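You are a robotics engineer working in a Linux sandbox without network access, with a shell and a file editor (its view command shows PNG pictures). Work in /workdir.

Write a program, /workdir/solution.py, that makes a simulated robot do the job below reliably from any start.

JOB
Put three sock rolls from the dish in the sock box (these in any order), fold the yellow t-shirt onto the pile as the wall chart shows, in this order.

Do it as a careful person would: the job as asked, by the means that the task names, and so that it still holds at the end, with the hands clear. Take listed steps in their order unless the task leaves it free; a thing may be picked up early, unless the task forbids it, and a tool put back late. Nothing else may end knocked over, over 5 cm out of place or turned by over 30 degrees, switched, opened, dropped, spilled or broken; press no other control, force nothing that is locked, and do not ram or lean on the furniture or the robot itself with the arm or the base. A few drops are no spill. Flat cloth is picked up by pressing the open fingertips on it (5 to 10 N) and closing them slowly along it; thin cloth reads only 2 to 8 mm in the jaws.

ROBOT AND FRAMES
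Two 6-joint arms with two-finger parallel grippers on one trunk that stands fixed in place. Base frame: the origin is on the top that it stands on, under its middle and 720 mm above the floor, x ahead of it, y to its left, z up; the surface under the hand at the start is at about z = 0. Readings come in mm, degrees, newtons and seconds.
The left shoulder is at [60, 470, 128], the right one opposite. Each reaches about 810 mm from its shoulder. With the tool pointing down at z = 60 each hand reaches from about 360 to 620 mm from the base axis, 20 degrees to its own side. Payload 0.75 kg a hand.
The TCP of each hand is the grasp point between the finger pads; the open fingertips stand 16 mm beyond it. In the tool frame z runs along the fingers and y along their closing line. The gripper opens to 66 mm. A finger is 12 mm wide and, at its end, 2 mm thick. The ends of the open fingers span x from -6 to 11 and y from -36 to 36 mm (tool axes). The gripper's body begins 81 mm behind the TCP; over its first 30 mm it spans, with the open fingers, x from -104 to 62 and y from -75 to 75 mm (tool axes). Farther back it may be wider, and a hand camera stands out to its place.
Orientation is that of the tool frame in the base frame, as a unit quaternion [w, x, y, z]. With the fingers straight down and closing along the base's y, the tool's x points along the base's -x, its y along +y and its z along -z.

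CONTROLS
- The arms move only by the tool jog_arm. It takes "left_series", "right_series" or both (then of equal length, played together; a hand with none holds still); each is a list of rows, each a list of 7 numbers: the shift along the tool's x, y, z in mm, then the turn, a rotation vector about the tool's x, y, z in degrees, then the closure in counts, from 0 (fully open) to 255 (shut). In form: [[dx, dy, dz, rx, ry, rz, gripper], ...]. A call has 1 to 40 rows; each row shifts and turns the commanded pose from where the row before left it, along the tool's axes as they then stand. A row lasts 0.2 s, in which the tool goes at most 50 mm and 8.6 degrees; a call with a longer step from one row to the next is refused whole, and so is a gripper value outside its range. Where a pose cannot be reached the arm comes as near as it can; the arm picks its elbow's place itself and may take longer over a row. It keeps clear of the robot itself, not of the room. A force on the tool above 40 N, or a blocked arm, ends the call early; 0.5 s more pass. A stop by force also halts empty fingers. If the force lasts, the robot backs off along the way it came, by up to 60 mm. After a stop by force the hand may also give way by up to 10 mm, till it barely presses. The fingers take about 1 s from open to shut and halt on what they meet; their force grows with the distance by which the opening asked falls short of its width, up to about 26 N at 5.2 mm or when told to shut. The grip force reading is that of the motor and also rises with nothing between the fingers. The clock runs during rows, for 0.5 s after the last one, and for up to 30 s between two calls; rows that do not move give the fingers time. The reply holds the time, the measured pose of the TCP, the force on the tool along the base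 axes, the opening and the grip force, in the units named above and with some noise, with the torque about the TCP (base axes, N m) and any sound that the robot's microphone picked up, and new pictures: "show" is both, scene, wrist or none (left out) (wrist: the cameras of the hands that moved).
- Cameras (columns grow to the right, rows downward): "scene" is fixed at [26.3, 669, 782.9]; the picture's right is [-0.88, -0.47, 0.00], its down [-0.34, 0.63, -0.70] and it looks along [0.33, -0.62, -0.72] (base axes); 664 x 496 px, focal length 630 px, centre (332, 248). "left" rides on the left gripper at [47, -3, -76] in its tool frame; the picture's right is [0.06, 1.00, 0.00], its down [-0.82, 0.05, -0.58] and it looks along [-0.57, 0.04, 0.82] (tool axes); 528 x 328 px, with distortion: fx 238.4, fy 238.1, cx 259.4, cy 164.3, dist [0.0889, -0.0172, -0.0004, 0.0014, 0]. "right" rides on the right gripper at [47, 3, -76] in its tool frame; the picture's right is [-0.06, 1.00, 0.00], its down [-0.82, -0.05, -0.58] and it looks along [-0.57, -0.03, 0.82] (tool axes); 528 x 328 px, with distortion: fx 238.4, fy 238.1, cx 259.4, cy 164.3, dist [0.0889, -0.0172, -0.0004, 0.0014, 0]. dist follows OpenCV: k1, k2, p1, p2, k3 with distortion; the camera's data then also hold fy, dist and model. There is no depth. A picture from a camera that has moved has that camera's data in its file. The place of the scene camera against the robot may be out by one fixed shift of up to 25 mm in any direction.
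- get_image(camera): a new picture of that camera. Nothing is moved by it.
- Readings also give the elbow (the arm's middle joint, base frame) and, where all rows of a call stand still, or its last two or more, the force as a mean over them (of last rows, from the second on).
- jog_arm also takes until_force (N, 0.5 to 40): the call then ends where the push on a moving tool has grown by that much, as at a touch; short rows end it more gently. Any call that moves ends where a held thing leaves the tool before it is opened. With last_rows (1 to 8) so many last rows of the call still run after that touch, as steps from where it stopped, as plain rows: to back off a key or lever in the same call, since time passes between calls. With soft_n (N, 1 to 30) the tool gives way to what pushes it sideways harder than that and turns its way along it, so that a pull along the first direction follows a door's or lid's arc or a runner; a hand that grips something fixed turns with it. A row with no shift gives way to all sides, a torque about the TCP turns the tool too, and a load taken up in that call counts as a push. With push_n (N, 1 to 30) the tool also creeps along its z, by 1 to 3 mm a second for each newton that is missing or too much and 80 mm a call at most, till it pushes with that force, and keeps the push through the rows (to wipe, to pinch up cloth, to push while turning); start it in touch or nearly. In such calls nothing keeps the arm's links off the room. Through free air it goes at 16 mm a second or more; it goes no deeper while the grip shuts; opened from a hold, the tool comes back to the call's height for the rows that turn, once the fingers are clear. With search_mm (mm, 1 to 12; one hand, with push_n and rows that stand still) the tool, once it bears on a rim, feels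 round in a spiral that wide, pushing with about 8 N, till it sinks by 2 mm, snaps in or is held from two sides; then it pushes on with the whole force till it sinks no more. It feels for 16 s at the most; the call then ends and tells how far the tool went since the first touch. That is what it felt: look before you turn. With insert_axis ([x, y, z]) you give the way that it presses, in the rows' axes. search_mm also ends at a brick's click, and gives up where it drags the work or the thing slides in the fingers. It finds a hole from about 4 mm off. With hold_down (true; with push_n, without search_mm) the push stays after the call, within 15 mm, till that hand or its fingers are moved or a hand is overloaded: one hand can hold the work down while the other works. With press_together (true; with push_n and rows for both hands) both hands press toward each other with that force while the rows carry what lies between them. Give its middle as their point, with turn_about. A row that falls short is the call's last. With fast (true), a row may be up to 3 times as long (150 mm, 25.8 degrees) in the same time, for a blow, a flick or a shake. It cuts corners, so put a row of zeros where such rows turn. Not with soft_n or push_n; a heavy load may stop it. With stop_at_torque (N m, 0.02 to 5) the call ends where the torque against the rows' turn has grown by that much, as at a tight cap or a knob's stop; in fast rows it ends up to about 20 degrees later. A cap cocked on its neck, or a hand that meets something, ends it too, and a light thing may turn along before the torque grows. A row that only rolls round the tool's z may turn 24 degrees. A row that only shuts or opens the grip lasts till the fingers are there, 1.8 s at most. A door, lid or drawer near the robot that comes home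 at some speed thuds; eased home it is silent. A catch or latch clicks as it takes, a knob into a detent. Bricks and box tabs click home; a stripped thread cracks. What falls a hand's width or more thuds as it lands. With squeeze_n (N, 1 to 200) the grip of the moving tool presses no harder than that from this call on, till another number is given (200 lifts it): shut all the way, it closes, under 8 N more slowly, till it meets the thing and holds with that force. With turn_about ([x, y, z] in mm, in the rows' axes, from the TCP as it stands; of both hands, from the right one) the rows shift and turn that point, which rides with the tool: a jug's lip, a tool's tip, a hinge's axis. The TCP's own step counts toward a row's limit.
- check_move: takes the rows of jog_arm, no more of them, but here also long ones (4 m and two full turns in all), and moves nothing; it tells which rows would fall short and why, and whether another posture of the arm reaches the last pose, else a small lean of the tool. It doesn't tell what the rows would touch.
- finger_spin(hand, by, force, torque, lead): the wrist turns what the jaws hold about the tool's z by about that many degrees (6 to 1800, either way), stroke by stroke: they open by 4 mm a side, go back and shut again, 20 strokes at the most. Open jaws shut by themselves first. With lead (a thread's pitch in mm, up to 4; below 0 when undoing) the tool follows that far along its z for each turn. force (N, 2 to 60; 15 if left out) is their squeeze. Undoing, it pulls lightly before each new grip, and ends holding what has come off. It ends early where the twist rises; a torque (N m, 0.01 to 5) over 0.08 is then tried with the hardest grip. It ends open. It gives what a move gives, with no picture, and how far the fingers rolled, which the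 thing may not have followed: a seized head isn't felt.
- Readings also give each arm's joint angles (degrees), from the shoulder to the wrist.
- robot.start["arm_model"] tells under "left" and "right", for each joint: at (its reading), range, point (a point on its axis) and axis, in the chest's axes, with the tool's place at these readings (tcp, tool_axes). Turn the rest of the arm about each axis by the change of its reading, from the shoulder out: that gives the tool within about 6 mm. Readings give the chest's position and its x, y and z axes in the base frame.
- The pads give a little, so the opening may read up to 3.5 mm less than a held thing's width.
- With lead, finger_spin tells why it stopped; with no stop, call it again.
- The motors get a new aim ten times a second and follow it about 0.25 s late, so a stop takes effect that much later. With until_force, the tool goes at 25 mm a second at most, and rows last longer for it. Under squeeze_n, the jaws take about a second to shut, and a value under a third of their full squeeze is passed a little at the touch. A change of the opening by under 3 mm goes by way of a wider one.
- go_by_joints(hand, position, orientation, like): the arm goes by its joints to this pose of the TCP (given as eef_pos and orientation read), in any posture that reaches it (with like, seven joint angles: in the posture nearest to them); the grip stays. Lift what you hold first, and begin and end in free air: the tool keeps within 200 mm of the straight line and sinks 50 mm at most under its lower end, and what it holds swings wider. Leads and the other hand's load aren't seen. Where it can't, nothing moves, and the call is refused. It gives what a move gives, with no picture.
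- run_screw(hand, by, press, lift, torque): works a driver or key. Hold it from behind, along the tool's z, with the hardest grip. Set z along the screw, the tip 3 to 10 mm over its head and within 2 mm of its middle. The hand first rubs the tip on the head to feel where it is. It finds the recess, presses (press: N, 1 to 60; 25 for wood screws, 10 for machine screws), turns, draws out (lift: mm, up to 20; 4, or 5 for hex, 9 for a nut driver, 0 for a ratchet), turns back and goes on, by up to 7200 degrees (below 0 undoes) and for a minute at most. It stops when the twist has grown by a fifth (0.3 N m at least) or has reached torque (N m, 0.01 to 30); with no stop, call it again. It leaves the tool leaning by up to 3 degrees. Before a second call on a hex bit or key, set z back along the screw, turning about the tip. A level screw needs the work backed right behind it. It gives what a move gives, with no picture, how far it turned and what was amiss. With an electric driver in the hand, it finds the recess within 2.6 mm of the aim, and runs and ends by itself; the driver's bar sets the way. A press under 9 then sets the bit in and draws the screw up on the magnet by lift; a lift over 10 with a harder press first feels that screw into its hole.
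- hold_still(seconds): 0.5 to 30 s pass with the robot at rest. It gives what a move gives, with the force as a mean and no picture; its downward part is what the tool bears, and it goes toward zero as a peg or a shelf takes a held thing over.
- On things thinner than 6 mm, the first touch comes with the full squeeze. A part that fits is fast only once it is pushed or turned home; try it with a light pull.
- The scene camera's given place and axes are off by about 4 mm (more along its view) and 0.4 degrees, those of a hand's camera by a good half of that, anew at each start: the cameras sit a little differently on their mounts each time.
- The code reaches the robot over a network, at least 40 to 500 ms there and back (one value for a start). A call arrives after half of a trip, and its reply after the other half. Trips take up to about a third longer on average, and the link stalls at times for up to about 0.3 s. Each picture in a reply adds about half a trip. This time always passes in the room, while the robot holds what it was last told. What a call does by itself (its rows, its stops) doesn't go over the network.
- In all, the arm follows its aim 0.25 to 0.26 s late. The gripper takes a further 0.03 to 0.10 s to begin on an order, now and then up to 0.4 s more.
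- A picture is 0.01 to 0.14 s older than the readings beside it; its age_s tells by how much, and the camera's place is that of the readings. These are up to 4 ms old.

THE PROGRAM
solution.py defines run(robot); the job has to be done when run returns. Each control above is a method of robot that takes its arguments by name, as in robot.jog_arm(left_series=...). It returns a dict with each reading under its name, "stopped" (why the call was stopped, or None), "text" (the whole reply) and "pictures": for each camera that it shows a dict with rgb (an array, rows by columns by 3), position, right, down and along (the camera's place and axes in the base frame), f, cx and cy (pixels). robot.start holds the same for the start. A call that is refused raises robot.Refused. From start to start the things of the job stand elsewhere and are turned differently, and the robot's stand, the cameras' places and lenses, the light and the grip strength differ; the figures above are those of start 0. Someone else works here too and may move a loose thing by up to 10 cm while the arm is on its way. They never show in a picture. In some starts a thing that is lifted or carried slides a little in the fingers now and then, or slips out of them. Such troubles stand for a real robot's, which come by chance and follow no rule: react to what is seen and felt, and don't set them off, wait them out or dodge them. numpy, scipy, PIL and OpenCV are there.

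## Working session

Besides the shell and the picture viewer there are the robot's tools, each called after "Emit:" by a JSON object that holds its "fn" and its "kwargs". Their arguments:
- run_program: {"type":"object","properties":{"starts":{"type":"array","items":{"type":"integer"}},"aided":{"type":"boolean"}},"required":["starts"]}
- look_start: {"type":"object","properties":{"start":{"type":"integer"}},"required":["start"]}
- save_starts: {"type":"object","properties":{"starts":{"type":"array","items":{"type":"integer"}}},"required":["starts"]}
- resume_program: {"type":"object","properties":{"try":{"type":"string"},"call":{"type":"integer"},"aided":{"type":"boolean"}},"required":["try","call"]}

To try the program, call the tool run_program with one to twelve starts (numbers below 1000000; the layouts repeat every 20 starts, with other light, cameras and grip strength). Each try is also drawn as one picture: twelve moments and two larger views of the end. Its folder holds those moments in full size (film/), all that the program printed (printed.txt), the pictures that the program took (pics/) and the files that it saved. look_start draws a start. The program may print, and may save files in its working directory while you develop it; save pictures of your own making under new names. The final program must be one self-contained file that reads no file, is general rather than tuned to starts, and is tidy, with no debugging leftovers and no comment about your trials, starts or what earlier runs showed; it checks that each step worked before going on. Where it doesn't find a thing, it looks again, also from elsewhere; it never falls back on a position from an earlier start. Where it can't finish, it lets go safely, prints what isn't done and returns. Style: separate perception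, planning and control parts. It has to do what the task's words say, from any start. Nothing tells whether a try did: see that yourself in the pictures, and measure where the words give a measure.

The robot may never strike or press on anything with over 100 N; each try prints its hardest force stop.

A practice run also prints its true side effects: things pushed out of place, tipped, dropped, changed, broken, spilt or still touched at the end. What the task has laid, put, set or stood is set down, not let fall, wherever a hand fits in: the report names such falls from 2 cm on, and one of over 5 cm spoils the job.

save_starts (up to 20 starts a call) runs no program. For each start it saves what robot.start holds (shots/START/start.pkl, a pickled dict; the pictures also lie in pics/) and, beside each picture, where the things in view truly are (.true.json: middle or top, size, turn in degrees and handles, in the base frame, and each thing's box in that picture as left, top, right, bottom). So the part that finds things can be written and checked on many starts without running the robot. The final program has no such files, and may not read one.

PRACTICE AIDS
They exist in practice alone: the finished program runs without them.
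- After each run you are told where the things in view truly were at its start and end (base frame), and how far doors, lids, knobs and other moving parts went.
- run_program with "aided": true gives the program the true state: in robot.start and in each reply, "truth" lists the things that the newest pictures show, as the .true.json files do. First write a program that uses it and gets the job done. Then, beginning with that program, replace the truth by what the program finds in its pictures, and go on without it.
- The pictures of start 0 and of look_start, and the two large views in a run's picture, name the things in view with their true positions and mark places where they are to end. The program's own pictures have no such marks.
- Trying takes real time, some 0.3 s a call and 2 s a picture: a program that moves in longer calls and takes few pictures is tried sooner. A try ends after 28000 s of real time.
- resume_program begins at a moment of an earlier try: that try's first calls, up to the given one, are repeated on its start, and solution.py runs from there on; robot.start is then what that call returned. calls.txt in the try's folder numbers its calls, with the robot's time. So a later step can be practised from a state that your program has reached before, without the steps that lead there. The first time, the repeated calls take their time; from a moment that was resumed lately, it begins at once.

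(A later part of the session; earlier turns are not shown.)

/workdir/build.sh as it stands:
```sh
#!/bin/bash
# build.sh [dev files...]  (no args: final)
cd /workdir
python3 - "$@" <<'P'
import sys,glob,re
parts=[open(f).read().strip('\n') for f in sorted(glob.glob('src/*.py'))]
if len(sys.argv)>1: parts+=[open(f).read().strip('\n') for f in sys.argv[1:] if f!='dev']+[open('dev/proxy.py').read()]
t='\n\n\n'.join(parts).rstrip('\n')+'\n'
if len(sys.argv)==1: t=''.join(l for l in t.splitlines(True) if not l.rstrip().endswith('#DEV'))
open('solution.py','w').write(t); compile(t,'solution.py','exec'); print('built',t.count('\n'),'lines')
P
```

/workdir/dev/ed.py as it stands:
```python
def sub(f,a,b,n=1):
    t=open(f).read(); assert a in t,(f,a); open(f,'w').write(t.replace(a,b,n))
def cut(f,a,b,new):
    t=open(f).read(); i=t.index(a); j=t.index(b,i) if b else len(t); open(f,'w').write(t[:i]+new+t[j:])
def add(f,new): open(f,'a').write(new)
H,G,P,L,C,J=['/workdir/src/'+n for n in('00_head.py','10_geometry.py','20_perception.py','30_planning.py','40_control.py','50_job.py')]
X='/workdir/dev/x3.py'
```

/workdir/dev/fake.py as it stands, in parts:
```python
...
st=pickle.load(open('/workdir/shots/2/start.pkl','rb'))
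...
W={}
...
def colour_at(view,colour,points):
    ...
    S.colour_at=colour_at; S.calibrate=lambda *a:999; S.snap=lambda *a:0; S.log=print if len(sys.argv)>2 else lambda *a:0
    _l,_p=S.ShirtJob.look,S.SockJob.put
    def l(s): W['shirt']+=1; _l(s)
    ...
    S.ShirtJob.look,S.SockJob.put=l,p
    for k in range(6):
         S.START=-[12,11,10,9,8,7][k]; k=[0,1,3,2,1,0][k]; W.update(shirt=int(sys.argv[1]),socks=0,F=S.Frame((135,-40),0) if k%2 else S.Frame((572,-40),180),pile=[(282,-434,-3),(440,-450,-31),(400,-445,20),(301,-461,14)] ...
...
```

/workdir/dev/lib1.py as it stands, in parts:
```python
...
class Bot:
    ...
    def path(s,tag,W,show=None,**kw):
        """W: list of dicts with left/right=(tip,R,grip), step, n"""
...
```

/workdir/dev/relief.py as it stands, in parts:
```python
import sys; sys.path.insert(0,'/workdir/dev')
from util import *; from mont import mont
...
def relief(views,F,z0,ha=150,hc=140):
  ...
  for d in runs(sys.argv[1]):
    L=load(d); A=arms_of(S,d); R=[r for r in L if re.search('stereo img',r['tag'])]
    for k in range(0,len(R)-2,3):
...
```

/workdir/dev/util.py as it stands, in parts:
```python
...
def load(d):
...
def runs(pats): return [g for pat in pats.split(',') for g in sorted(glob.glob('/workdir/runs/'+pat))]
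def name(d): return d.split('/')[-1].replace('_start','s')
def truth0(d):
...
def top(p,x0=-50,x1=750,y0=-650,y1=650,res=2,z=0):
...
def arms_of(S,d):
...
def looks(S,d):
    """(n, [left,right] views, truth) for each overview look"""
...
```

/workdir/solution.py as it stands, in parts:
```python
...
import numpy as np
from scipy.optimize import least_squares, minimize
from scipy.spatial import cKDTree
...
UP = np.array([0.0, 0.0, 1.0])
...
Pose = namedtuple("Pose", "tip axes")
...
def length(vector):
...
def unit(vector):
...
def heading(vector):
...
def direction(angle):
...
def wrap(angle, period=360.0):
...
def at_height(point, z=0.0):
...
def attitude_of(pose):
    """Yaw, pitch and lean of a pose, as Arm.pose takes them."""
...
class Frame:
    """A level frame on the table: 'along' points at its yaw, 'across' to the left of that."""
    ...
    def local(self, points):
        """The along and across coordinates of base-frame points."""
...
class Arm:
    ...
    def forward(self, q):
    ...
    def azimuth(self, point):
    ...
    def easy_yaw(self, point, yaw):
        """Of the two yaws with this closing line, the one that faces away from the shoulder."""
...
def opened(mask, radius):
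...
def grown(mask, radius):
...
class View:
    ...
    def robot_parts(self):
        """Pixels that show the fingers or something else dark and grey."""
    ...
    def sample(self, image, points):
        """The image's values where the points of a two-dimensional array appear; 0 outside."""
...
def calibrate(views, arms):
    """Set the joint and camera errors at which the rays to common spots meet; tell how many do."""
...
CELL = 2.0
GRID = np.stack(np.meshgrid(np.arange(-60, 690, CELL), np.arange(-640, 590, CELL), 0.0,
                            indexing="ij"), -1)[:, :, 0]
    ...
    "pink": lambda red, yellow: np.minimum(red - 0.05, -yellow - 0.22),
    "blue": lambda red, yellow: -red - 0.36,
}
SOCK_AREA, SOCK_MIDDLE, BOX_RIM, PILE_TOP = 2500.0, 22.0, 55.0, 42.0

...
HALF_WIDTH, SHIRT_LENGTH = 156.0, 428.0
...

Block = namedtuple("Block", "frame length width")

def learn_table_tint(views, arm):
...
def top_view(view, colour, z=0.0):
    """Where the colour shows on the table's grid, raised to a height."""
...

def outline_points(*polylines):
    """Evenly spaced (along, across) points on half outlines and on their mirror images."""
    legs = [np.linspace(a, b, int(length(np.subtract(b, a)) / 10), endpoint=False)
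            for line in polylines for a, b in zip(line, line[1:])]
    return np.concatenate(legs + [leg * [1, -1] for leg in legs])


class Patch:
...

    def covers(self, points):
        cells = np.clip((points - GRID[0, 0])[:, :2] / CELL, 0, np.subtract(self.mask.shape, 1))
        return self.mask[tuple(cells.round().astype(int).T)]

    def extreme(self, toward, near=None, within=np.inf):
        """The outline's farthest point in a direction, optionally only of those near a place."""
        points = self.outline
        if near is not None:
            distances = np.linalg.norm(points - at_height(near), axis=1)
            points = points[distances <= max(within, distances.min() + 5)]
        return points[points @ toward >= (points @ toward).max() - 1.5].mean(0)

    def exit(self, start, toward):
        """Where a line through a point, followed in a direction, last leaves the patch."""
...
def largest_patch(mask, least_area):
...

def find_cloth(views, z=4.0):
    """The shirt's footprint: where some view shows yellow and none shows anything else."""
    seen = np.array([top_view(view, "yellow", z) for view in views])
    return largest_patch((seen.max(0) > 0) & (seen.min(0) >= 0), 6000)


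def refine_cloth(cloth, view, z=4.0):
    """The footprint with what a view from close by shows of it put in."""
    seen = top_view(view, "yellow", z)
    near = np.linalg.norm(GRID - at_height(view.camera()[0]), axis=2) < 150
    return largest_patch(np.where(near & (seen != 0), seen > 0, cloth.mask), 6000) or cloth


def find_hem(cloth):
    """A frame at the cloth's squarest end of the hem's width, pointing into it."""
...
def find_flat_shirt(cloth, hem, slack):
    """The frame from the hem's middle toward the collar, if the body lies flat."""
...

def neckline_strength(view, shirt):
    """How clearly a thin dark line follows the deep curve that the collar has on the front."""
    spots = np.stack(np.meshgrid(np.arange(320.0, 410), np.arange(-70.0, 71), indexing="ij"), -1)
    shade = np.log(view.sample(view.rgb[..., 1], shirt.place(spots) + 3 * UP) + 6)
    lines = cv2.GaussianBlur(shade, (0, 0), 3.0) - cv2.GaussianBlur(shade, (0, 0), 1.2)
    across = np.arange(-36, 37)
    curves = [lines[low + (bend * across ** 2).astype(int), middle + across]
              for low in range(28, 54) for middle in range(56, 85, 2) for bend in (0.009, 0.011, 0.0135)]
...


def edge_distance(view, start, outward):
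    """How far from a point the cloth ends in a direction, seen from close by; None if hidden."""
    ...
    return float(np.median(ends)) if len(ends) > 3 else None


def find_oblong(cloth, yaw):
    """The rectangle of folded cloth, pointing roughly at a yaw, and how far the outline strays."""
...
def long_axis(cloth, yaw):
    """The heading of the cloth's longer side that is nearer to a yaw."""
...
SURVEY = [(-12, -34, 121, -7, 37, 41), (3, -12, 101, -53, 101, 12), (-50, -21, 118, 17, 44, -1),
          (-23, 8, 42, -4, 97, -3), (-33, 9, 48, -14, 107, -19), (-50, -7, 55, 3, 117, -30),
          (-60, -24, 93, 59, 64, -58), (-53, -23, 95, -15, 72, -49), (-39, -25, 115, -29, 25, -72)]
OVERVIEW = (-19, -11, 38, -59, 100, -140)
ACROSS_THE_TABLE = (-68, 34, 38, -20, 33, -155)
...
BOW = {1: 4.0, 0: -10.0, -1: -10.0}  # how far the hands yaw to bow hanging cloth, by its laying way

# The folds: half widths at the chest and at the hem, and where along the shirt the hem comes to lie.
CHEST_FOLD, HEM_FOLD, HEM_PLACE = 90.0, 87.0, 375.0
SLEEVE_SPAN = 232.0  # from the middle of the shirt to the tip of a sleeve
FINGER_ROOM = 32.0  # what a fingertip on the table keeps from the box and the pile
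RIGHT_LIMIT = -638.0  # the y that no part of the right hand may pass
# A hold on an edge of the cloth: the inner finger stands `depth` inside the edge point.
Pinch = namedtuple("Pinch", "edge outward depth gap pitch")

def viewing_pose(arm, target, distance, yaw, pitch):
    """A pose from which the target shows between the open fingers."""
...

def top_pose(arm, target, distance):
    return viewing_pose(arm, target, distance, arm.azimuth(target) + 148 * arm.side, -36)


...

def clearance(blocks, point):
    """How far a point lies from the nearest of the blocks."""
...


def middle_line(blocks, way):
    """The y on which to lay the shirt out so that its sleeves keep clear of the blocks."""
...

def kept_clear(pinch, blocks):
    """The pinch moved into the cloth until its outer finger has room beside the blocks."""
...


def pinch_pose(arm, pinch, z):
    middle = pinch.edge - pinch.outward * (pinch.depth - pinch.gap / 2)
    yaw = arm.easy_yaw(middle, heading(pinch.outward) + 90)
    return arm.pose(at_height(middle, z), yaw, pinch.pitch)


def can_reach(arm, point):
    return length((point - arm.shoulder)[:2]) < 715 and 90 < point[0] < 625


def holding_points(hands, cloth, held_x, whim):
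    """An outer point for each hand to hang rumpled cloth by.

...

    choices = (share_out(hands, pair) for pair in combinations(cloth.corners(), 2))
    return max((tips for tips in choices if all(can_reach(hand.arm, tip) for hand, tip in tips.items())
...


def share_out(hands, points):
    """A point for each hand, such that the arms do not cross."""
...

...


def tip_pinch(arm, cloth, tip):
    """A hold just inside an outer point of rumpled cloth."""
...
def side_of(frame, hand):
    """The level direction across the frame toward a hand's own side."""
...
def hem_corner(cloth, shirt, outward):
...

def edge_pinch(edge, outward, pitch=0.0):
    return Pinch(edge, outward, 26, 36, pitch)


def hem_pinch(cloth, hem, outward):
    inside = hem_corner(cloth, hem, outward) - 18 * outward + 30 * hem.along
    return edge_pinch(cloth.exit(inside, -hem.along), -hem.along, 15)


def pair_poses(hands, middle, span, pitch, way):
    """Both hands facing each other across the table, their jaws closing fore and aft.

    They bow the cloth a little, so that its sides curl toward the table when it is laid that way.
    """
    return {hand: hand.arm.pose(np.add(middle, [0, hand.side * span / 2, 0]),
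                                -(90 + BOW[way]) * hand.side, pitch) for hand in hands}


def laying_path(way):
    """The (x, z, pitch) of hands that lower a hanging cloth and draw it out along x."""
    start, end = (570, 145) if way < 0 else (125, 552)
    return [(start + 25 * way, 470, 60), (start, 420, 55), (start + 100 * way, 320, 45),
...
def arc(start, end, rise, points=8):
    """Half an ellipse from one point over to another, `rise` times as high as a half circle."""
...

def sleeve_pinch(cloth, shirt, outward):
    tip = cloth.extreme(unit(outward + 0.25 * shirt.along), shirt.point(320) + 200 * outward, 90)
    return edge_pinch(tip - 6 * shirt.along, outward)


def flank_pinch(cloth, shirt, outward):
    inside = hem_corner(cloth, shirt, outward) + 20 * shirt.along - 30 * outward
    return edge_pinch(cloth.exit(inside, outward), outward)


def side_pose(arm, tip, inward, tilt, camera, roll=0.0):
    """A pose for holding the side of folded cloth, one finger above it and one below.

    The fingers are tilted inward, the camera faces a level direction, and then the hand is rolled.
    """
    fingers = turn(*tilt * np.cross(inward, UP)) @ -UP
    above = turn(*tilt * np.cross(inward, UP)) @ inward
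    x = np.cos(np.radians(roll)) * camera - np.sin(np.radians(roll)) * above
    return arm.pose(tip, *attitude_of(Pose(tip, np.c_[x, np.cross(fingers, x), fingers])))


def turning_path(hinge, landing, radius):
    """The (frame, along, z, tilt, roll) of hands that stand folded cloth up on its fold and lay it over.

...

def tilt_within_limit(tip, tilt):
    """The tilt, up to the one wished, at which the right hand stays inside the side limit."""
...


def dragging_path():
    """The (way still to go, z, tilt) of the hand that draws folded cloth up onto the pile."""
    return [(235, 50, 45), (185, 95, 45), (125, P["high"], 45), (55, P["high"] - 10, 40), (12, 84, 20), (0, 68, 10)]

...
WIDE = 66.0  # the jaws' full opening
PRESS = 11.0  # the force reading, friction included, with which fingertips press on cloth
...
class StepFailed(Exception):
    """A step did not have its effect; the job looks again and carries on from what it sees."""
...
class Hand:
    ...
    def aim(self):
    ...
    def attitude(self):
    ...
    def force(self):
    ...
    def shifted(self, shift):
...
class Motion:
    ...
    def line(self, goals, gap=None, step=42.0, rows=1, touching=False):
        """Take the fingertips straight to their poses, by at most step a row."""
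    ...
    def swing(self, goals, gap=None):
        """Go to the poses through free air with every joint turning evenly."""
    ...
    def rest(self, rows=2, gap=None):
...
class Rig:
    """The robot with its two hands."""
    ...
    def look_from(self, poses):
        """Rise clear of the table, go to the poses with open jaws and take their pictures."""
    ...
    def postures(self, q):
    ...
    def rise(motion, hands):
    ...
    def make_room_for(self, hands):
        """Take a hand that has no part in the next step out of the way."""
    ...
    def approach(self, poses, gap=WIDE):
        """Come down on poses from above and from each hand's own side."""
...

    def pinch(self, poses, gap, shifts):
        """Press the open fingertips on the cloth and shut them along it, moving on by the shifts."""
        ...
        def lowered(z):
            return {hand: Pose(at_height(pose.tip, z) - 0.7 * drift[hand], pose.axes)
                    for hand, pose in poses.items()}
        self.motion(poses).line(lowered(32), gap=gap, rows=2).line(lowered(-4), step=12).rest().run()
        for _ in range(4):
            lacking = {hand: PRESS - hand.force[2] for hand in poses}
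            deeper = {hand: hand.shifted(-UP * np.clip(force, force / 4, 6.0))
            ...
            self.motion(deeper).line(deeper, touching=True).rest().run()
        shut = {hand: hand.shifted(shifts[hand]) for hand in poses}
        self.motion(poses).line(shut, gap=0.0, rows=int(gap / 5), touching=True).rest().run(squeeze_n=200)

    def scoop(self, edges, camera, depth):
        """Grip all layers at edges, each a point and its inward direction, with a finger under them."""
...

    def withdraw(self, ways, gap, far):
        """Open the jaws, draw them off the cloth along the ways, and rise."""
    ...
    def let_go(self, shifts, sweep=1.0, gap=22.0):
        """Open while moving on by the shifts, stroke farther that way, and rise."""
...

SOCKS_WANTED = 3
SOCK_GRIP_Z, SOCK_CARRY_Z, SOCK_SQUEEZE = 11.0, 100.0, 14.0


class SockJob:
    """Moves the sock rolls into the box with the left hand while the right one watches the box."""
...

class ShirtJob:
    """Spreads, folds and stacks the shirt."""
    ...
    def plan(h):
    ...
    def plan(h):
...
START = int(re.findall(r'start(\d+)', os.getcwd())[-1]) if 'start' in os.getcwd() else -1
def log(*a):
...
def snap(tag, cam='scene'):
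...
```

View /workdir/tmp/m.png

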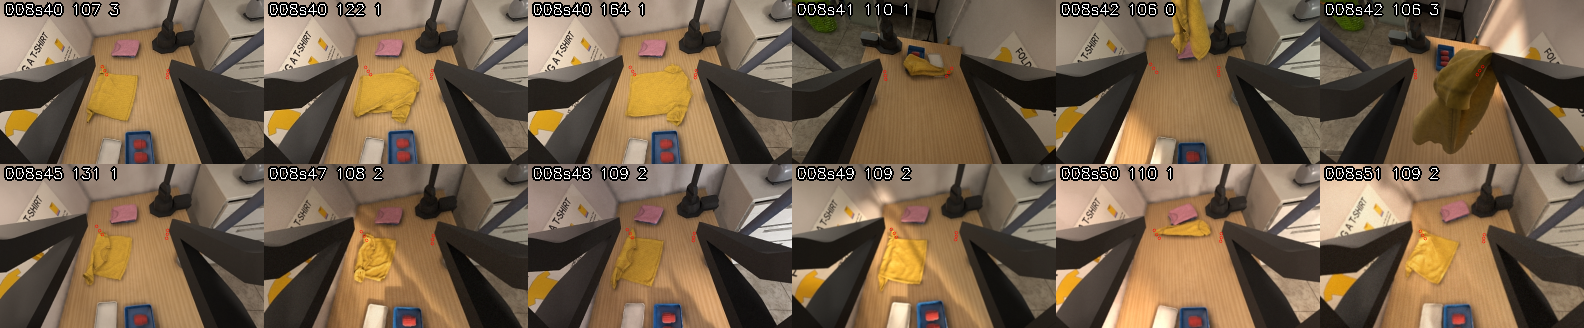

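```bash
cd /workdir && python3 - <<'E'
import sys; sys.path.insert(0,'dev')
from ed import *
sub(H,'from scipy.optimize','from scipy.ndimage import gaussian_filter, median_filter\nfrom scipy.optimize')
# ---------------- perception
sub(P,'''    "blue": lambda red, yellow: -red - 0.36,
''','''    "blue": lambda red, yellow: -red - 0.36,
    "neither shirt nor table": lambda red, yellow: np.maximum(-red - 0.25, -yellow - 0.17),
''')
sub(P,'def outline_points(','''def agreed(views, colour, z):
    """Where some view shows the colour and none shows another."""
    seen = np.array([top_view(view, colour, z) for view in views])
    return (seen.max(0) > 0) & (seen.min(0) >= 0)


def cells_at(points):
    cells = np.clip((np.asarray(points)[..., :2] - GRID[0, 0, :2]) / CELL, 0, np.subtract(GRID.shape[:2], 1))
    return tuple(cells.round().astype(int).T)


def outline_points(''')
cut(P,'    def covers(','    def extreme','''    def covers(self, points):
        return self.mask[cells_at(points)]

''')
cut(P,'def find_cloth(','def refine_cloth','''class Clutter:
    """Where other things stand on the table. What the shirt covers stays as it was last seen."""

    def __init__(self):
        self.distances = np.full(GRID.shape[:2], np.inf)

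    def update(self, views, cloth):
        taken = opened(agreed(views, "neither shirt nor table", 8.0), 3)
        taken |= (self.distances == 0) & grown(cloth.mask, 3)
        self.distances = CELL * cv2.distanceTransform((~taken).astype(np.uint8), cv2.DIST_L2, 5)

    def room(self, points):
        return self.distances[cells_at(points)].min()


# ---------------------------------------------------------------------------
# Perception: the shirt
# ---------------------------------------------------------------------------

def find_cloth(views, z=4.0):
    return largest_patch(agreed(views, "yellow", z), 6000)


def hangs_under(view, tip):
    """Whether cloth hangs in the air under a point."""
    spots = np.array([[tip + [x, 0, -z] for x in range(-90, 91, 10)] for z in range(200, 321, 20)])
    return (colour_at(view, "yellow", spots) > 0).mean() > 0.1


''')
cut(P,'def neckline_strength','def edge_distance','''def find_neckline(view, shirt, z=3.0, leeway=14):
    """How clearly a thin dark line follows the deep curve of the collar's front, and where across."""
    half = 56 + leeway
    spots = np.stack(np.meshgrid(np.arange(320.0, 420), np.arange(-half, half + 1), indexing="ij"), -1)
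    shade = np.log(view.sample(view.rgb[..., 1], shirt.place(spots) + z * UP) + 6)
    lines = cv2.GaussianBlur(shade, (0, 0), 3.0) - cv2.GaussianBlur(shade, (0, 0), 1.2)
    across, middles = np.arange(-36, 37), np.arange(-leeway, leeway + 1, 2)
    curves = [[lines[low + (bend * across ** 2).astype(int), half + middle + across] for middle in middles]
              for low in range(42 - leeway, 40 + leeway) for bend in (0.009, 0.011, 0.0135)]
    strengths = np.percentile(curves, 35, axis=2).max(0) / np.median(np.abs(lines))
    return strengths.max(), middles[strengths.argmax()]


''')
add(P,'''

def find_heights(views, cloth, base):
    """The heights of the cloth's upper face above a base: those at which the views agree."""
    def grain(view):
        shade = np.log(view.rgb[..., :2].astype(np.float32) + 6).mean(2)
        fine = cv2.GaussianBlur(shade, (0, 0), 0.7) - cv2.GaussianBlur(shade, (0, 0), 3.0)
        return np.dstack([np.tanh(fine / 0.03), ~grown(view.robot_parts(), 4)])

    window = tuple(slice(max(0, cells.min() - 5), cells.max() + 5) for cells in cloth.rim)
    grains, heights, mismatch = [grain(view) for view in views], np.arange(-4.0, 72, 2), []
    for z in base + heights:
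        seen = [view.sample(image, GRID[window] + z * UP).T for view, image in zip(views, grains)]
        sums = sum((a[1] * b[1] > 0.99) * np.array([(a[0] - b[0]) ** 2, a[0] ** 2 + b[0] ** 2])
                   for a, b in combinations(seen, 2))
        mismatch.append(np.divide(*gaussian_filter(sums + 1e-7, (0, 2.6, 2.6))).T)
    best = (mismatch + gaussian_filter(mismatch, (2, 6, 6))).argmin(0)
    return gaussian_filter(median_filter(heights[best], 7), 1.5)[~grown(~cloth.mask, 6)[window]]


Packet = namedtuple("Packet", "frame length width stray lump collar")


def find_packet(views, yaw, base):
    """The folded shirt on a base: its rectangle, what sticks out and stands up, its collar's offset."""
    cloth = find_cloth(views[-1:], base + 18)
    if cloth is None:
        return None
    (frame, long, wide), stray = find_oblong(cloth, yaw)
    heights = find_heights(views, cloth, base)
    strength, collar = find_neckline(views[-1], Frame(frame.point(long / 2 - SHIRT_LENGTH), frame.yaw),
                                     base + 16, 24)
    log("PACKET", base, np.array([long, wide, stray, cloth.area / long / wide * 100, heights.max(), np.median(heights), strength, collar]))  #DEV
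    return Packet(frame, long, wide, stray, heights.max() - np.median(heights),
                  collar if strength > NECKLINE_SHOWS else np.inf)
''')
sub(P,'Block = namedtuple','NECKLINE_SHOWS = 1.5\n\nBlock = namedtuple')
# ---------------- planning
cut(L,'def clearance','def pinch_pose','''def middle_line(clutter, way):
    """The y on which to lay the shirt out by its hem so that its sleeves keep clear of other things."""
    def room(y):
        tips = [(x, y + side * SLEEVE_SPAN) for x in 350 - way * np.array([75, 125]) for side in (1, -1)]
        return min(FINGER_ROOM + 15, clutter.room(tips))

    return max(np.arange(-20.0, -90, -5), key=room)


def kept_clear(pinch, clutter):
    """The pinch moved into the cloth until its fingers have room beside other things, or None."""
    for shift in range(0, 50, 4):
        edge = pinch.edge - shift * pinch.outward
        if clutter.room([edge + (gap - pinch.depth) * pinch.outward for gap in (0, pinch.gap)]) >= FINGER_ROOM:
            return pinch._replace(edge=edge)
    return None


''')
sub(L,'''Pinch = namedtuple("Pinch", "edge outward depth gap pitch")''','''# With a dip the hand leans outward, so that the outer fingertip is the lower one.
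Pinch = namedtuple("Pinch", "edge outward depth gap pitch dip", defaults=[26, 36, 0, 0])''')
sub(L,'''    return arm.pose(at_height(middle, z), yaw, pinch.pitch)''','''    return arm.pose(at_height(middle, z), yaw, pinch.pitch, -pinch.dip * (direction(yaw + 90) @ pinch.outward))''')
sub(L,'SLEEVE_SPAN = 232.0','SLEEVE_SPAN = 225.0')
sub(L,'FINGER_ROOM = 32.0  # what a fingertip on the table keeps from the box and the pile','FINGER_ROOM = 32.0  # what a fingertip on the table keeps from other things')
cut(L,'# The folds: half','SLEEVE_SPAN','''CHEST_FOLD, HEM_FOLD = 85.0, 80.0  # from the middle of the shirt to its side folds
''')
cut(L,'def edge_pinch','def pair_poses','''def hem_pinch(cloth, hem, outward):
    inside = hem_corner(cloth, hem, outward) - 18 * outward + 30 * hem.along
    return Pinch(cloth.exit(inside, -hem.along), -hem.along, pitch=15)


def shoulder_pinch(cloth, shirt, outward):
    reach = (cloth.exit(shirt.point(330), outward) - shirt.origin) @ outward
    return Pinch(cloth.exit(shirt.origin + min(175, reach - 25) * outward, shirt.along), shirt.along, 32, 42, 15)


def collar_pinch(cloth, folded, outward):
    """A hold on folded cloth at its collar end, beside the collar."""
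    side = cloth.exit(folded.frame.point(folded.length / 2 - 45), outward)
    return Pinch(cloth.exit(side - 20 * outward, folded.frame.along), folded.frame.along, 36, 44, 28, P["dip"])


''')
cut(L,'def sleeve_pinch','def tilt_within','''def sleeve_pinch(cloth, shirt, outward):
    tip = cloth.extreme(unit(outward + P["slant"] * shirt.along), shirt.point(315) + 200 * outward, 70)
    along = np.clip(shirt.local(tip)[0], 295, 335)
    return Pinch(cloth.exit(shirt.point(along), outward), outward)


def flank_pinch(cloth, shirt, outward):
    inside = hem_corner(cloth, shirt, outward) + 20 * shirt.along - 30 * outward
    return Pinch(cloth.exit(inside, outward), outward, P["fd"], P["fd"] + 10)


def rolling_path(start, end):
    """The (point, lean) of hands that take one end of the cloth low over the rest."""
    return [(at_height(start + share * (end - start), z), lean) for share, z, lean in
            ((0.06, 0.6 * P["roll"], 0), (0.2, P["roll"], 6), (0.5, P["roll"], 12), (0.85, 0.5 * P["roll"] + 35, 18), (1, 32, 18))]


def side_pose(arm, tip, frame, tilt):
    """A pose for holding the right side of folded cloth, the fingers tilted toward its middle."""
    return arm.pose(tip, frame.yaw, 0, tilt)


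''')
sub(L,'''def holding_points(hands, cloth, held_x, whim):''','''def holding_points(hands, cloth, clutter, held_x, whim):''')
cut(L,'    choices = (share_out','def share_out','''    corners = [corner for corner in cloth.corners() if clutter.room(corner) > 0]
    choices = ({hand: within_reach(hand.arm, cloth, tip) for hand, tip in share_out(hands, pair).items()}
               for pair in combinations(corners, 2))
    return max((tips for tips in choices if are_holdable(tips)), key=merit, default=None)


def within_reach(arm, cloth, point):
    """The point of the outline that is nearest to the given one and in the arm's reach, or None."""
    points = cloth.outline
    points = points[(np.linalg.norm(points - at_height(arm.shoulder), axis=1) < 700)
                    & (points[:, 0] > 90) & (points[:, 0] < 620)]
    return points[np.linalg.norm(points - point, axis=1).argmin()] if len(points) else None


def are_holdable(tips):
    a, b = tips.values()
    return a is not None and b is not None and length(b - a) > 150


''')
cut(L,'def can_reach','def holding_points','')
sub(L,'''(125, P["high"], 45), (55, P["high"] - 10, 40)''','''(125, 125, 45), (55, 115, 40)''')
# ---------------- control
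cut(C,'        for _ in range(4):\n            lacking','        shut = {','        self.press(poses, PRESS, 6.0)\n')
sub(C,'    def pinch(self','''    def press(self, hands, force, step):
        """Bring hands that touch the table to about this force on it, going down by steps at most."""
        for _ in range(4):
            lacking = {hand: force - hand.force[2] for hand in hands}
            deeper = {hand: hand.shifted(-UP * np.clip(lack, lack / 4, step))
                      for hand, lack in lacking.items() if not -6 < lack < 2.5}
            if not deeper:
                break
            self.motion(deeper).line(deeper, touching=True).rest().run()

    def pinch(self''')
cut(C,'    def scoop','    def withdraw','''    def scoop(self, hand, edge, frame, depth):
        """Grip all layers at the right edge of folded cloth, with one finger under them."""
        tilt, gap = 28, 30 + depth
        half_out, half_up = direction(tilt)[:2] * gap / 2

        def pose(inside, z, drift=0.0):
            return {hand: side_pose(hand.arm, at_height(edge, half_up + z) - drift
                                    + frame.across * (half_out + inside), frame, tilt)}

        self.approach(pose(-16, 45), gap=gap)
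        self.motion([hand]).line(pose(-10, 16), step=14).rest(1).run()
        drift = np.clip(hand.tip - hand.aim.tip, -7, 7)
        self.motion([hand]).line(pose(-3, 6, drift), step=8).line(pose(-4, -2, drift), step=5).rest().run()
        self.press([hand], 8.0, 2.5)
        shut = {hand: hand.shifted(frame.across * (depth + 4 - half_out) - UP * (half_up - 5))}
        self.motion(shut).line(shut, gap=0.0, rows=6, touching=True).rest().run(squeeze_n=200)

''')
# ---------------- job
cut(J,'class ShirtJob',None,'''class Spreader:
    """Takes hold of the shirt wherever it lies, and spreads it."""

    def __init__(self, rig):
        self.rig, self.hands = rig, rig.hands
        self.cloth, self.clutter = None, Clutter()
        self.held_x = None  # where the end lies by which the shirt last hung

    def look(self):
        for _ in range(3):
            views = self.rig.look_from(self.rig.postures(OVERVIEW))
            caught = [hand for hand, view in zip(self.hands, views[::-1]) if hangs_under(view, hand.tip)]
            if not caught:
                break
            log("SNAG")  #DEV
            self.lay_alone(caught[0])
        self.cloth = find_cloth(views) or find_cloth(self.rig.look_from(self.rig.postures(ACROSS_THE_TABLE)))
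        snap("look")  #DEV
        if self.cloth is None:
            raise StepFailed("the shirt is not to be seen")
        self.clutter.update(views, self.cloth)

    def take(self, hands, plan, hover=70.0):
        """Pinch the cloth where the plan says, which is asked again after a look from close by."""
        def checked_plan(hand):
            pinch = kept_clear(plan(hand), self.clutter)
            if pinch is None:
                raise StepFailed("there is no room to take hold of the shirt")
            return pinch

        rig, pinches = self.rig, {hand: checked_plan(hand) for hand in hands}
        rig.make_room_for(hands)
        rig.approach({hand: pinch_pose(hand.arm, pinch, hover) for hand, pinch in pinches.items()})
        for attempt in range(3):
            for hand in hands:
                self.cloth = refine_cloth(self.cloth, rig.look(hand))
                pinch = checked_plan(hand)
                log("pinch", hand.name, "moved", pinch.edge - pinches[hand].edge, pinch.edge, np.array(attitude_of(pinch_pose(hand.arm, pinch, 0))))  #DEV
                if length(pinch.edge - pinches[hand].edge) > 90:
                    raise StepFailed("the shirt has moved")
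                pinches[hand] = pinch._replace(depth=pinch.depth + 6 * attempt, gap=pinch.gap + 8 * attempt)
            rig.pinch({hand: pinch_pose(hand.arm, pinches[hand], 0) for hand in hands}, pinches[hands[0]].gap,
                      {hand: -pinches[hand].outward * pinches[hand].gap * 0.4 for hand in hands})
            lifted = {hand: Pose(at_height(hand.aim.tip, 14), hand.aim.axes) for hand in hands}
            rig.motion(hands).line(lifted).run(keep_hold=False)
            hands = [hand for hand in hands if not hand.holds]
            if not hands:
                return pinches
            log("MISSED", [h.name for h in hands])  #DEV
            raised = {hand: pinch_pose(hand.arm, pinches[hand], hover) for hand in hands}
            rig.motion(hands).rest(2, gap=15.0).line(raised).rest(3, gap=WIDE).rest(1).run()
        raise StepFailed("the cloth could not be pinched")

    def stretch(self, centre, span):
        """Part the hands until the cloth between them begins to pull; tell a span without pull."""
        rig, pulls = self.rig, []
        while span < 420:
            span += 30
            rig.motion(self.hands).line(pair_poses(self.hands, centre, span, 60, 0)).rest().run()
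            pulls.append((rig.right.force[1] - rig.left.force[1]) / 2)
            if pulls[-1] > min(*pulls, 5.5) + 1.5:
                return span - 35
        return span - 10

    def hang_and_lay(self, way, span=None):
        """Lift the cloth with both hands, stretch it unless its span is known, and lay it out."""
        rig, hands, (left, right) = self.rig, self.hands, self.hands
        bow = way if span else 0
        x, y = np.clip((left.tip[0] + right.tip[0]) / 2, 280, 400), middle_line(self.clutter, bow or -1)
        first = span or min(length(left.tip - right.tip), 430)
        motion = rig.motion(hands).line({h: h.arm.pose(at_height(h.aim.tip, 80), *h.attitude) for h in hands})
        motion.line(pair_poses(hands, (x, y, 300), first, 40, bow))
        motion.line(pair_poses(hands, (x, y, 490), first, 60, bow)).run()
        span = span or self.stretch((x, y, 490), first)
        motion = rig.motion(hands)
        for x, z, pitch in laying_path(way):
            motion.line(pair_poses(hands, (x, y, z), span, pitch, bow))
        motion.run()
        self.held_x = x
        rig.let_go({hand: np.array([11.0 * way, 0, 0]) for hand in hands})

    def lay_by_edge(self, plan, frame, way):
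        """Hang the shirt by two points of a straight edge, and lay it out a way along x."""
        pinches = self.take(self.hands, lambda hand: plan(self.cloth, frame, side_of(frame, hand)))
        self.hang_and_lay(way, length(np.subtract(*(pinch.edge for pinch in pinches.values()))) + 6)

    def lay_by_tips(self, tips):
        self.take(list(tips), lambda hand: tip_pinch(hand.arm, self.cloth, tips[hand]), hover=130.0)
        if len(tips) == 2:
            self.hang_and_lay(1)
        else:
            self.lay_alone(*tips)

    def choose_tips(self, hem, whim):
        """Two points to hang the shirt by, at its hem if that shows; else one to fetch it by."""
        if hem:
            corners = [hem_corner(self.cloth, hem, side * hem.across) for side in (1, -1)]
            tips = {hand: within_reach(hand.arm, self.cloth, corner)
                    for hand, corner in share_out(self.hands, corners).items()}
            if are_holdable(tips):
                return tips
        nearest = min(self.cloth.outline, key=lambda point: length(point - WORK_PLACE))
        return (holding_points(self.hands, self.cloth, self.clutter, self.held_x, whim)
                or {self.rig.left if self.cloth.centre[1] > 0 else self.rig.right: nearest})

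    def lay_alone(self, hand):
        """Lay what one hand holds across the middle of the table."""
        self.rig.make_room_for([hand])
        own_side, motion = np.array([0.0, hand.side, 0.0]), self.rig.motion([hand])
        for point, z, pitch in ((hand.aim.tip, max(520, hand.tip[2]), 60), (WORK_PLACE - 130 * own_side, 480, 70),
                                (WORK_PLACE, 200, 35), (WORK_PLACE + 150 * own_side, 20, 20)):
            motion.swing({hand: hand.arm.pose(at_height(point, z), hand.arm.azimuth(point), pitch)}, gap=0.0)
        motion.run(keep_hold=False)
        self.held_x = None
        self.rig.let_go({hand: np.zeros(3)})

    def recover(self, trouble):
        """After a failed step, set down what is still held and free the hands."""
        log("TROUBLE", trouble)  #DEV
        for _ in range(3):
            try:
                holders = [hand for hand in self.hands if hand.holds]
                if len(holders) == 1 and holders[0].tip[2] > 100:
                    self.lay_alone(holders[0])
                elif holders:
                    low = {hand: hand.arm.pose(at_height(hand.aim.tip, min(hand.aim.tip[2], 40)), hand.attitude[0], 25)
                           for hand in holders}
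                    self.rig.motion(low).line(low).run(keep_hold=False)
                low = [hand for hand in self.hands if hand.tip[2] < 100]
                return self.rig.let_go(dict.fromkeys(low, np.zeros(3))) if low else None
            except StepFailed:
                continue

    def spread(self):
        """Hang the shirt and lay it out anew until it lies flat, square and face down."""
        turned_over = False
        for attempt in range(12):
            try:
                self.look()
                hem = find_hem(self.cloth)
                if hem is None or abs(wrap(hem.yaw, 180)) > 40:
                    self.lay_by_tips(self.choose_tips(hem, 15 * attempt))
                    continue
                way = -np.sign(hem.along[0])
                shirt = None if turned_over else find_flat_shirt(self.cloth, hem, 1 + 0.2 * max(0, attempt - 4))
                turned_over = False
                if shirt is None or not is_well_placed(shirt, middle_line(self.clutter, way)):
                    self.lay_by_edge(hem_pinch, hem, way)
                elif self.is_face_up(shirt):
                    self.lay_by_edge(shoulder_pinch, shirt, way)
                    turned_over = True
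                else:
                    return shirt
            except StepFailed as trouble:
                self.recover(trouble)
        raise StepFailed("the shirt would not spread")

    def is_face_up(self, shirt):
        hand = self.rig.right
        view, = self.rig.look_from({hand: top_pose(hand.arm, shirt.point(SHIRT_LENGTH - 55), 230)})
        log("NECK", find_neckline(view, shirt))  #DEV
        cheat_face(self, shirt)  #DEV
        return find_neckline(view, shirt)[0] > NECKLINE_SHOWS


class ShirtJob(Spreader):
    """Folds the spread shirt and puts it on the pile."""

    PLACES = [(360, -440), (280, -400), (460, -450), (380, -320)]

    def find_pile(self):
        hand = self.rig.right
        for place in self.PLACES:
            view, = self.rig.look_from({hand: top_pose(hand.arm, at_height(place), 540)})
            pile = find_pile(view)
            if pile:
                view, = self.rig.look_from({hand: top_pose(hand.arm, pile.frame.point(0, 0, PILE_TOP), 400)})
                pile = find_pile(view) or pile
                log("pile", pile.frame.origin, pile.frame.yaw, pile[1:])  #DEV
                return pile
        raise StepFailed("the pile is not to be seen")

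    def fold_in(self, hand, shirt, plan, along, z, half):
        """Take one point of a side toward the middle until the fold lies `half` from it."""
        rig, outward = self.rig, side_of(shirt, hand)
        self.take([hand], lambda _: plan(self.cloth, shirt, outward))
        start, yaw = hand.aim.tip, hand.attitude[0]
        middle = shirt.point(min(along, shirt.local(start)[0]))
        reach = (start - middle) @ outward
        end = at_height(middle, z) + outward * min(reach - 25, 2 * half - reach + 0.6 * z)

        def at(point):
            return {hand: hand.arm.pose(point, yaw)}

        motion = rig.motion([hand])
        for point in arc(start, end, P["rise"], 6):
            motion.line(at(point), step=32)
        motion.rest(1).run()
        for _ in range(2):
            excess = (edge_distance(rig.look(hand), middle + 10 * shirt.along, outward) or half) - half
            log("EDGE", hand.name, z, excess + half, round((hand.tip - middle) @ outward))  #DEV
            if abs(excess) < 3:
                break
            end = end - outward * np.clip(1.7 * excess, -20, 25)
            rig.motion([hand]).line(at(end)).rest(1).run()
        motion = rig.motion([hand]).line(at(end - 15 * outward), gap=50.0, rows=4)
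        motion.line(at(end - 30 * outward + 25 * UP), step=15).line(at(end + 90 * UP)).run()

    def fold_sides(self, shirt):
        for hand in self.hands[::-1]:
            self.fold_in(hand, shirt, sleeve_pinch, P["sa"], 36, CHEST_FOLD)
            self.fold_in(hand, shirt, flank_pinch, P["fa"], 20, HEM_FOLD)
        self.look()
        strip, stray = find_oblong(self.cloth, shirt.yaw)
        log("STRIP", np.array([*strip[1:], stray]))  #DEV
        return strip

    def fold_in_half(self, strip):
        """Bring hem and collar together, with the collar on top."""
        rig, frame = self.rig, strip.frame
        outward = {hand: side_of(frame, hand) for hand in self.hands}
        self.take(self.hands, lambda hand: collar_pinch(self.cloth, strip, outward[hand]))
        log("GRIP", [h.width for h in self.hands])  #DEV
        half_span = length(rig.left.tip - rig.right.tip) / 2 + 2
        pitch = {hand: hand.attitude[1] for hand in self.hands}
        hem = frame.point(30 - strip.length / 2)
        across = np.mean([frame.local(self.cloth.exit(hem, way))[1] for way in outward.values()])
        end = frame.point(strip.length / 2 - 2 * P["L"] + 25, across)
        motion = rig.motion(self.hands)
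        for point, lean in rolling_path((rig.left.aim.tip + rig.right.aim.tip) / 2, end):
            motion.line({hand: hand.arm.pose(point + half_span * way, heading(-way), pitch[hand],
                                             lean * (way @ frame.across)) for hand, way in outward.items()}, step=35)
            if lean == 12: motion.run(); snap("half"); motion = rig.motion(self.hands)  #DEV
        motion.run()
        rig.withdraw(dict.fromkeys(self.hands, -frame.along), 30, 42)
        self.look()
        return find_oblong(self.cloth, frame.yaw + 180)[0]

    def slide(self, frame, goal):
        """Press on the middle of the folded shirt and move it from its frame to another."""
        rig, hand = self.rig, self.rig.right
        angle = wrap(goal.yaw - frame.yaw)
        angle += np.clip(angle / 3, -8, 8)  # the cloth trails the fingers
        yaw = hand.arm.azimuth(frame.origin) - angle / 2

        def at(share, z):
            return {hand: hand.arm.pose(frame.origin + share * (goal.origin - frame.origin) + z * UP,
                                        yaw + share * angle)}

        rig.approach(at(0, 75))
        motion = rig.motion([hand]).line(at(0, 1), step=14).rest()
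        for share in np.arange(1, 13) / 12:
            motion.line(at(share, 1), touching=True)
        motion.rest().line(at(1, 80), step=25).run()
        self.look()
        return find_oblong(self.cloth, long_axis(self.cloth, frame.yaw + 0.85 * angle))[0]

    def line_up(self, packet, pile):
        goal = place_beside(pile.frame)
        for _ in range(3):
            if abs(wrap(packet.frame.yaw - goal.yaw)) < 15 and length(packet.frame.origin - goal.origin) < 70:
                return packet
            packet = self.slide(packet.frame, goal)
        raise StepFailed("the folded shirt would not turn toward the pile")

    def inspect(self, frame, base):
        hand, target = self.rig.right, frame.point(0, 0, base + 25)
        views = [self.rig.look_from({hand: top_pose(hand.arm, target, 380, slant)})[0] for slant in (-12, 12, 0)]
        packet = find_packet(views, frame.yaw, base)
        if packet is None:
            raise StepFailed("the folded shirt is not where it was put")
        return packet

    def stack(self, packet, pile):
        """Grip the right side of the folded shirt and draw it up onto the pile."""
        rig, hand, frame = self.rig, self.rig.right, packet.frame
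        for depth in (14, 19, 24):
            rig.scoop(hand, self.cloth.exit(frame.point(-6), -frame.across), frame, depth)
            lifted = {hand: side_pose(hand.arm, at_height(hand.tip, 20), frame, 40)}
            rig.motion(lifted).line(lifted).rest(1).run(keep_hold=False)
            log("SCOOP", hand.width)  #DEV
            if hand.width > ALL_LAYERS:
                break
            rig.withdraw({hand: -frame.across}, 24, 24)
        else:
            raise StepFailed("the folded shirt could not be gripped")
        end, motion = pile.point(*np.add(frame.local(hand.tip), [2, 0])), rig.motion([hand])
        for to_go, z, tilt in dragging_path():
            tip = end + to_go * pile.across + z * UP
            motion.line({hand: side_pose(hand.arm, tip, pile, tilt_within_limit(tip, tilt))}, step=22)
        motion.run()
        rig.withdraw({hand: -pile.across}, 28, 12)

    def unfold(self, packet):
        """Hang the folded shirt by its collar end, so that it falls open."""
        self.take(self.hands, lambda hand: collar_pinch(self.cloth, packet, side_of(packet.frame, hand)))
        self.hang_and_lay(1, length(self.rig.left.tip - self.rig.right.tip))

    def take_off(self, packet):
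        """Lift the shirt off the pile by a shoulder and lay it on the table."""
        rig, hand = self.rig, self.rig.right
        spot = packet.frame.point(packet.length / 2 - 45, packet.width / 2 - 35)
        pose = hand.arm.pose(spot + PILE_TOP * UP, hand.arm.easy_yaw(spot, packet.frame.yaw))
        rig.approach({hand: Pose(pose.tip + 70 * UP, pose.axes)})
        rig.pinch({hand: pose}, 40, {hand: np.zeros(3)})
        rig.rise(rig.motion([hand]), [hand]).run()
        if not hand.holds:
            raise StepFailed("the cloth could not be pinched")
        self.lay_alone(hand)
''')
sub(C,'Pose(at_height(pose.tip, z) - 0.7 * drift[hand], pose.axes)','Pose(pose.tip + z * UP - 0.7 * drift[hand], pose.axes)')
sub(J,'SOCKS_WANTED = 3\n','SOCKS_WANTED = 3\nALL_LAYERS = 5.6  # the least that the jaws read with both halves of the folded shirt in them\n')
sub(L,'''def top_pose(arm, target, distance):
    return viewing_pose(arm, target, distance, arm.azimuth(target) + 148 * arm.side, -36)''','''def top_pose(arm, target, distance, slant=0.0):
    return viewing_pose(arm, target, distance, arm.azimuth(target) + 148 * arm.side, slant - 36)''')
sub(L,'def kept_clear','''def is_well_placed(shirt, y):
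    return abs(wrap(shirt.yaw, 180)) < 10 and length(shirt.point(SHIRT_LENGTH / 2) - [350, y, 0]) < 55


def kept_clear''')
sub(L,'def side_pose','''def place_beside(pile):
    """Where the folded shirt should lie to be drawn sideways onto the pile."""
    return Frame((np.clip(pile.point(0, 400)[0], 280, 480), -70), np.clip(pile.yaw, -15, 15))


def side_pose''')
sub(L,'BOW = {','WORK_PLACE = np.array([320.0, -40.0, 0.0])\nBOW = {')
sub('dev/relief.py',"'stereo img'","'(stereo|inspect) img'")
E
cat > dev/res.py <<'E'
P=dict(dip=8,slant=0,fd=26,roll=85,rise=.7,sa=305,fa=18,L=224)
def cheat_face(job,shirt):
    if START<0: return True
    S=job.rig.robot.truth.get('small yellow t-shirt')
    if S: c=np.array(S['own_corners']); log('FACEDOWN',np.cross(S['neck']-c[0],c[1]-c[0])[2]>0,*shirt.origin[:2].round(1),round(shirt.yaw,1))
def save_state(arms):
    if START>=0: pickle.dump({'arms':[np.r_[a.offsets,a.camera_error,a.table_tint] for a in arms]},open('state.pkl','wb'))
def restore(robot,src):
    rig=Rig(robot); st=pickle.load(open('/workdir/runs/'+src+'/state.pkl','rb'))
    if START>=0: pickle.dump(st,open('state.pkl','wb'))
    for h,v in zip(rig.hands,st['arms']): h.arm.offsets,h.arm.camera_error,h.arm.table_tint=v[:6],v[6:12],v[12:]
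    return ShirtJob(rig)
def begin(robot,socks=False):
    rig=Rig(robot); views=[]
    for q in SURVEY+[OVERVIEW]: views+=rig.look_from(rig.postures(q))
    arms=[h.arm for h in rig.hands]; log('calib',calibrate(views,arms),*[np.r_[a.offsets,a.camera_error] for a in arms])
    for a in arms: learn_table_tint(views,a)
    save_state(arms)
    if socks: log('SOCKS',SockJob(rig).run())
    return ShirtJob(rig)
E
cat > dev/x7.py <<'E'
def pat(job,K):
    rig=job.rig; h=rig.right; F=K.frame; yaw=h.arm.easy_yaw(F.origin,F.yaw+90); at=lambda a,c,z:{h:h.arm.pose(F.point(a,c*(K.width/2-24),z),yaw)}
    rig.approach(at(-55,-1,70),gap=50); m=rig.motion([h])
    for a,c in((-55,-1),(35,-1),(35,1),(-55,1)): m.line(at(a,c,62)).line(at(a,c,6),step=20).rest(2).line(at(a,c,62),step=25)
    m.run()
def run(robot):
    job=begin(robot); rng=np.random.default_rng(abs(START)); K=None
    for cyc in range(3):
        k=(START+4*cyc)%12; j=START%12
        P.update(roll=[65,85,110][k%3],fd=[18,26][(j//2+cyc)%2],sa=[300,320][(j//4+cyc)%2],dip=[4,10][int(rng.integers(2))],rise=[.5,.8][int(rng.integers(2))],fa=[10,22][int(rng.integers(2))])
        BOW[1]=[4,10][j//6]; log('P',cyc,*[f'{a}={P[a]}' for a in('roll','fd','sa','dip','rise','fa')],BOW[1])
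        try:
            if K: K0,K=K,None; job.unfold(K0)
        except StepFailed as t: job.recover(t)
        try:
            K=job.fold_in_half(job.fold_sides(job.spread())); pile=job.find_pile(); K=job.line_up(K,pile); K=job.inspect(K.frame,0)
            if cyc==0: pat(job,K); K=job.inspect(K.frame,0); job.look()
            if cyc==2:
                job.stack(K,pile.frame); K=job.inspect(pile.frame,PILE_TOP); snap('end'); log('RESULT',np.array([*pile.frame.local(K.frame.origin),wrap(K.frame.yaw-pile.frame.yaw)]))
                job.take_off(K); job.look()
        except StepFailed as t: job.recover(t)
E
./build.sh dev/res.py dev/x7.py && python3 - <<'E'
import sys; sys.path.insert(0,'/workdir/dev')
from util import *
import solution as S,time
for d in runs('008_start42,012_start63,018*'):
  for n,V,T,_ in looks(S,d):
    for v,o in(V,V[::-1]):
        if S.hangs_under(v,o.arm.forward(o.joints+o.arm.offsets).tip): print('HANG',name(d),n,o.arm.side)
S.log=lambda *a: print(*a[1:]) if a[0]=='PACKET' else 0
for d in runs('018*'):
    L=load(d); A=arms_of(S,d); R=[r for r in L if re.search('stereo img',r['tag'])]; pk=[t for t in truth0(d) if 'pink' in t['name']][0]
    for k in range(0,len(R)-2,3):
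        T=[t for r in R[k:k+3] for t in r.get('truth') or [] if 'yellow' in t['name']][-1]; z0=42*(k>0); print(name(d),T['top_z']-z0,end=' '); t=time.time()
        S.find_packet([view(S,r,'right',A['right']) for r in R[k:k+3]],(pk['yaw']+90)*(1 if k else .5),z0)
print(time.time()-t)
E
sed -i 's/S.ShirtJob.look/S.Spreader.look/g; s/^    if colour==.blue.: /    if colour[0] in "bn": /' dev/fake.py; python3 - <<'E'
import sys; sys.path.insert(0,'/workdir/dev')
from ed import *
sub('/workdir/dev/fake.py',"    S.Spreader.look,S.SockJob.put=l,p\n","""    S.Spreader.look,S.SockJob.put=l,p; S.hangs_under=lambda *a:False; _s=S.Spreader.spread
    def sp(s): W['shirt']=1; W['up']=W['F'].yaw==0 and W['pile'][0]<400; return _s(s)
    def fu(s,shirt):
        up=W['up']; W['up']=False
        if up: W['F']=S.Frame((572,-40),180); W['shirt']=0
        return up
    S.Spreader.spread,S.Spreader.is_face_up=sp,fu
""")
sub('/workdir/dev/fake.py',"for k in range(6)","for k in range(4)")
E
python3 dev/fake.py -1 2>&1 | cut -c1-150 | awk '!s[$0]++' | tail -30
```

```text
built 1589 lines
HANG 008s42 106 -1
HANG 012s63 126 1
018s84 37.0 0 [214.9 200.3   7.3  96.9  39.5  25.3   2.1  16. ]
018s84 41.0 42 [211.7 209.    7.5  96.5  37.6  24.    2.3   0. ]
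018s85 46.0 0 [212.  187.6   2.9  98.2  46.   31.8   2.2   4. ]
018s86 50.0 0 [224.  183.4  15.5  96.3  50.   28.4   2.8  -4. ]
018s86 47.0 42 [209.2 194.2  11.1  92.8  43.4  30.9   2.3  -4. ]
018s87 48.0 0 [198.3 187.1  10.4  98.4  44.   26.    2.1   0. ]
018s87 41.0 42 [195.9 196.1  12.   97.4  36.8  26.8   3.4  -8. ]
018s88 50.0 0 [216.6 178.9   9.7  91.6  47.2  25.4   2.9 -10. ]
018s88 51.0 42 [215.6 188.5  13.5  96.5  46.   28.4   2.8 -16. ]
018s89 56.0 0 [200.3 196.1   8.8  91.4  38.   21.3   2.8  -8. ]
018s89 38.0 42 [204.9 204.7   4.   97.2  35.5  22.2   2.5  -4. ]
018s90 51.0 0 [226.3 189.9  16.2  90.9  50.   34.    2.5 -24. ]
018s92 44.0 0 [225.6 192.7  11.6  89.2  37.8  25.4   1.3 -14. ]
018s92 42.0 42 [213.2 200.8  15.1  91.4  39.9  29.1   1.4 -10. ]
018s94 48.0 0 [214.5 176.1  14.4  92.8  43.5  27.4   2.9  -8. ]
018s94 55.0 42 [202.8 190.4  15.5  96.1  54.   32.6   2.6 -16. ]
018s95 40.0 0 [209.3 190.5  20.   98.4  38.   26.    3.6  -4. ]
018s95 38.0 42 [206.2 198.1  18.6  99.4  38.   26.    2.8   0. ]
0.3635687828063965
  NEAR -1 withdraw fold_in_half run [622.8  44.  144.5] [ 624.1 -122.5  143.6]
  NEAR -1 look_from look l [199.8 243.2 627.5] [ 198.6 -242.9  628. ]
  NEAR -1 withdraw fold_in_half run [622.9  45.7 144.8] [ 624.3 -124.1  144.5]
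0 sim 567.7999999999998 cpu 8.34067702293396
  NEAR -12 withdraw fold_in_half run [ 77.8  36.5 128.7] [  77.8 -114.8  125.7]
  NEAR -12 look_from look l [208.9 240.9 624.1] [ 208.9 -240.9  624.1]
  NEAR -8 withdraw fold_in_half run [ 77.9  37.8 128.1] [  77.8 -115.4  125.7]
  NEAR -8 look_from look l [208.9 240.9 624.1] [ 208.9 -240.9  624.1]
1 sim 579.7999999999998 cpu 8.148777723312378
3 sim 617.7999999999996 cpu 9.455510139465332
2 sim 571.5999999999998 cpu 8.575329065322876
131.15234375 MB
```

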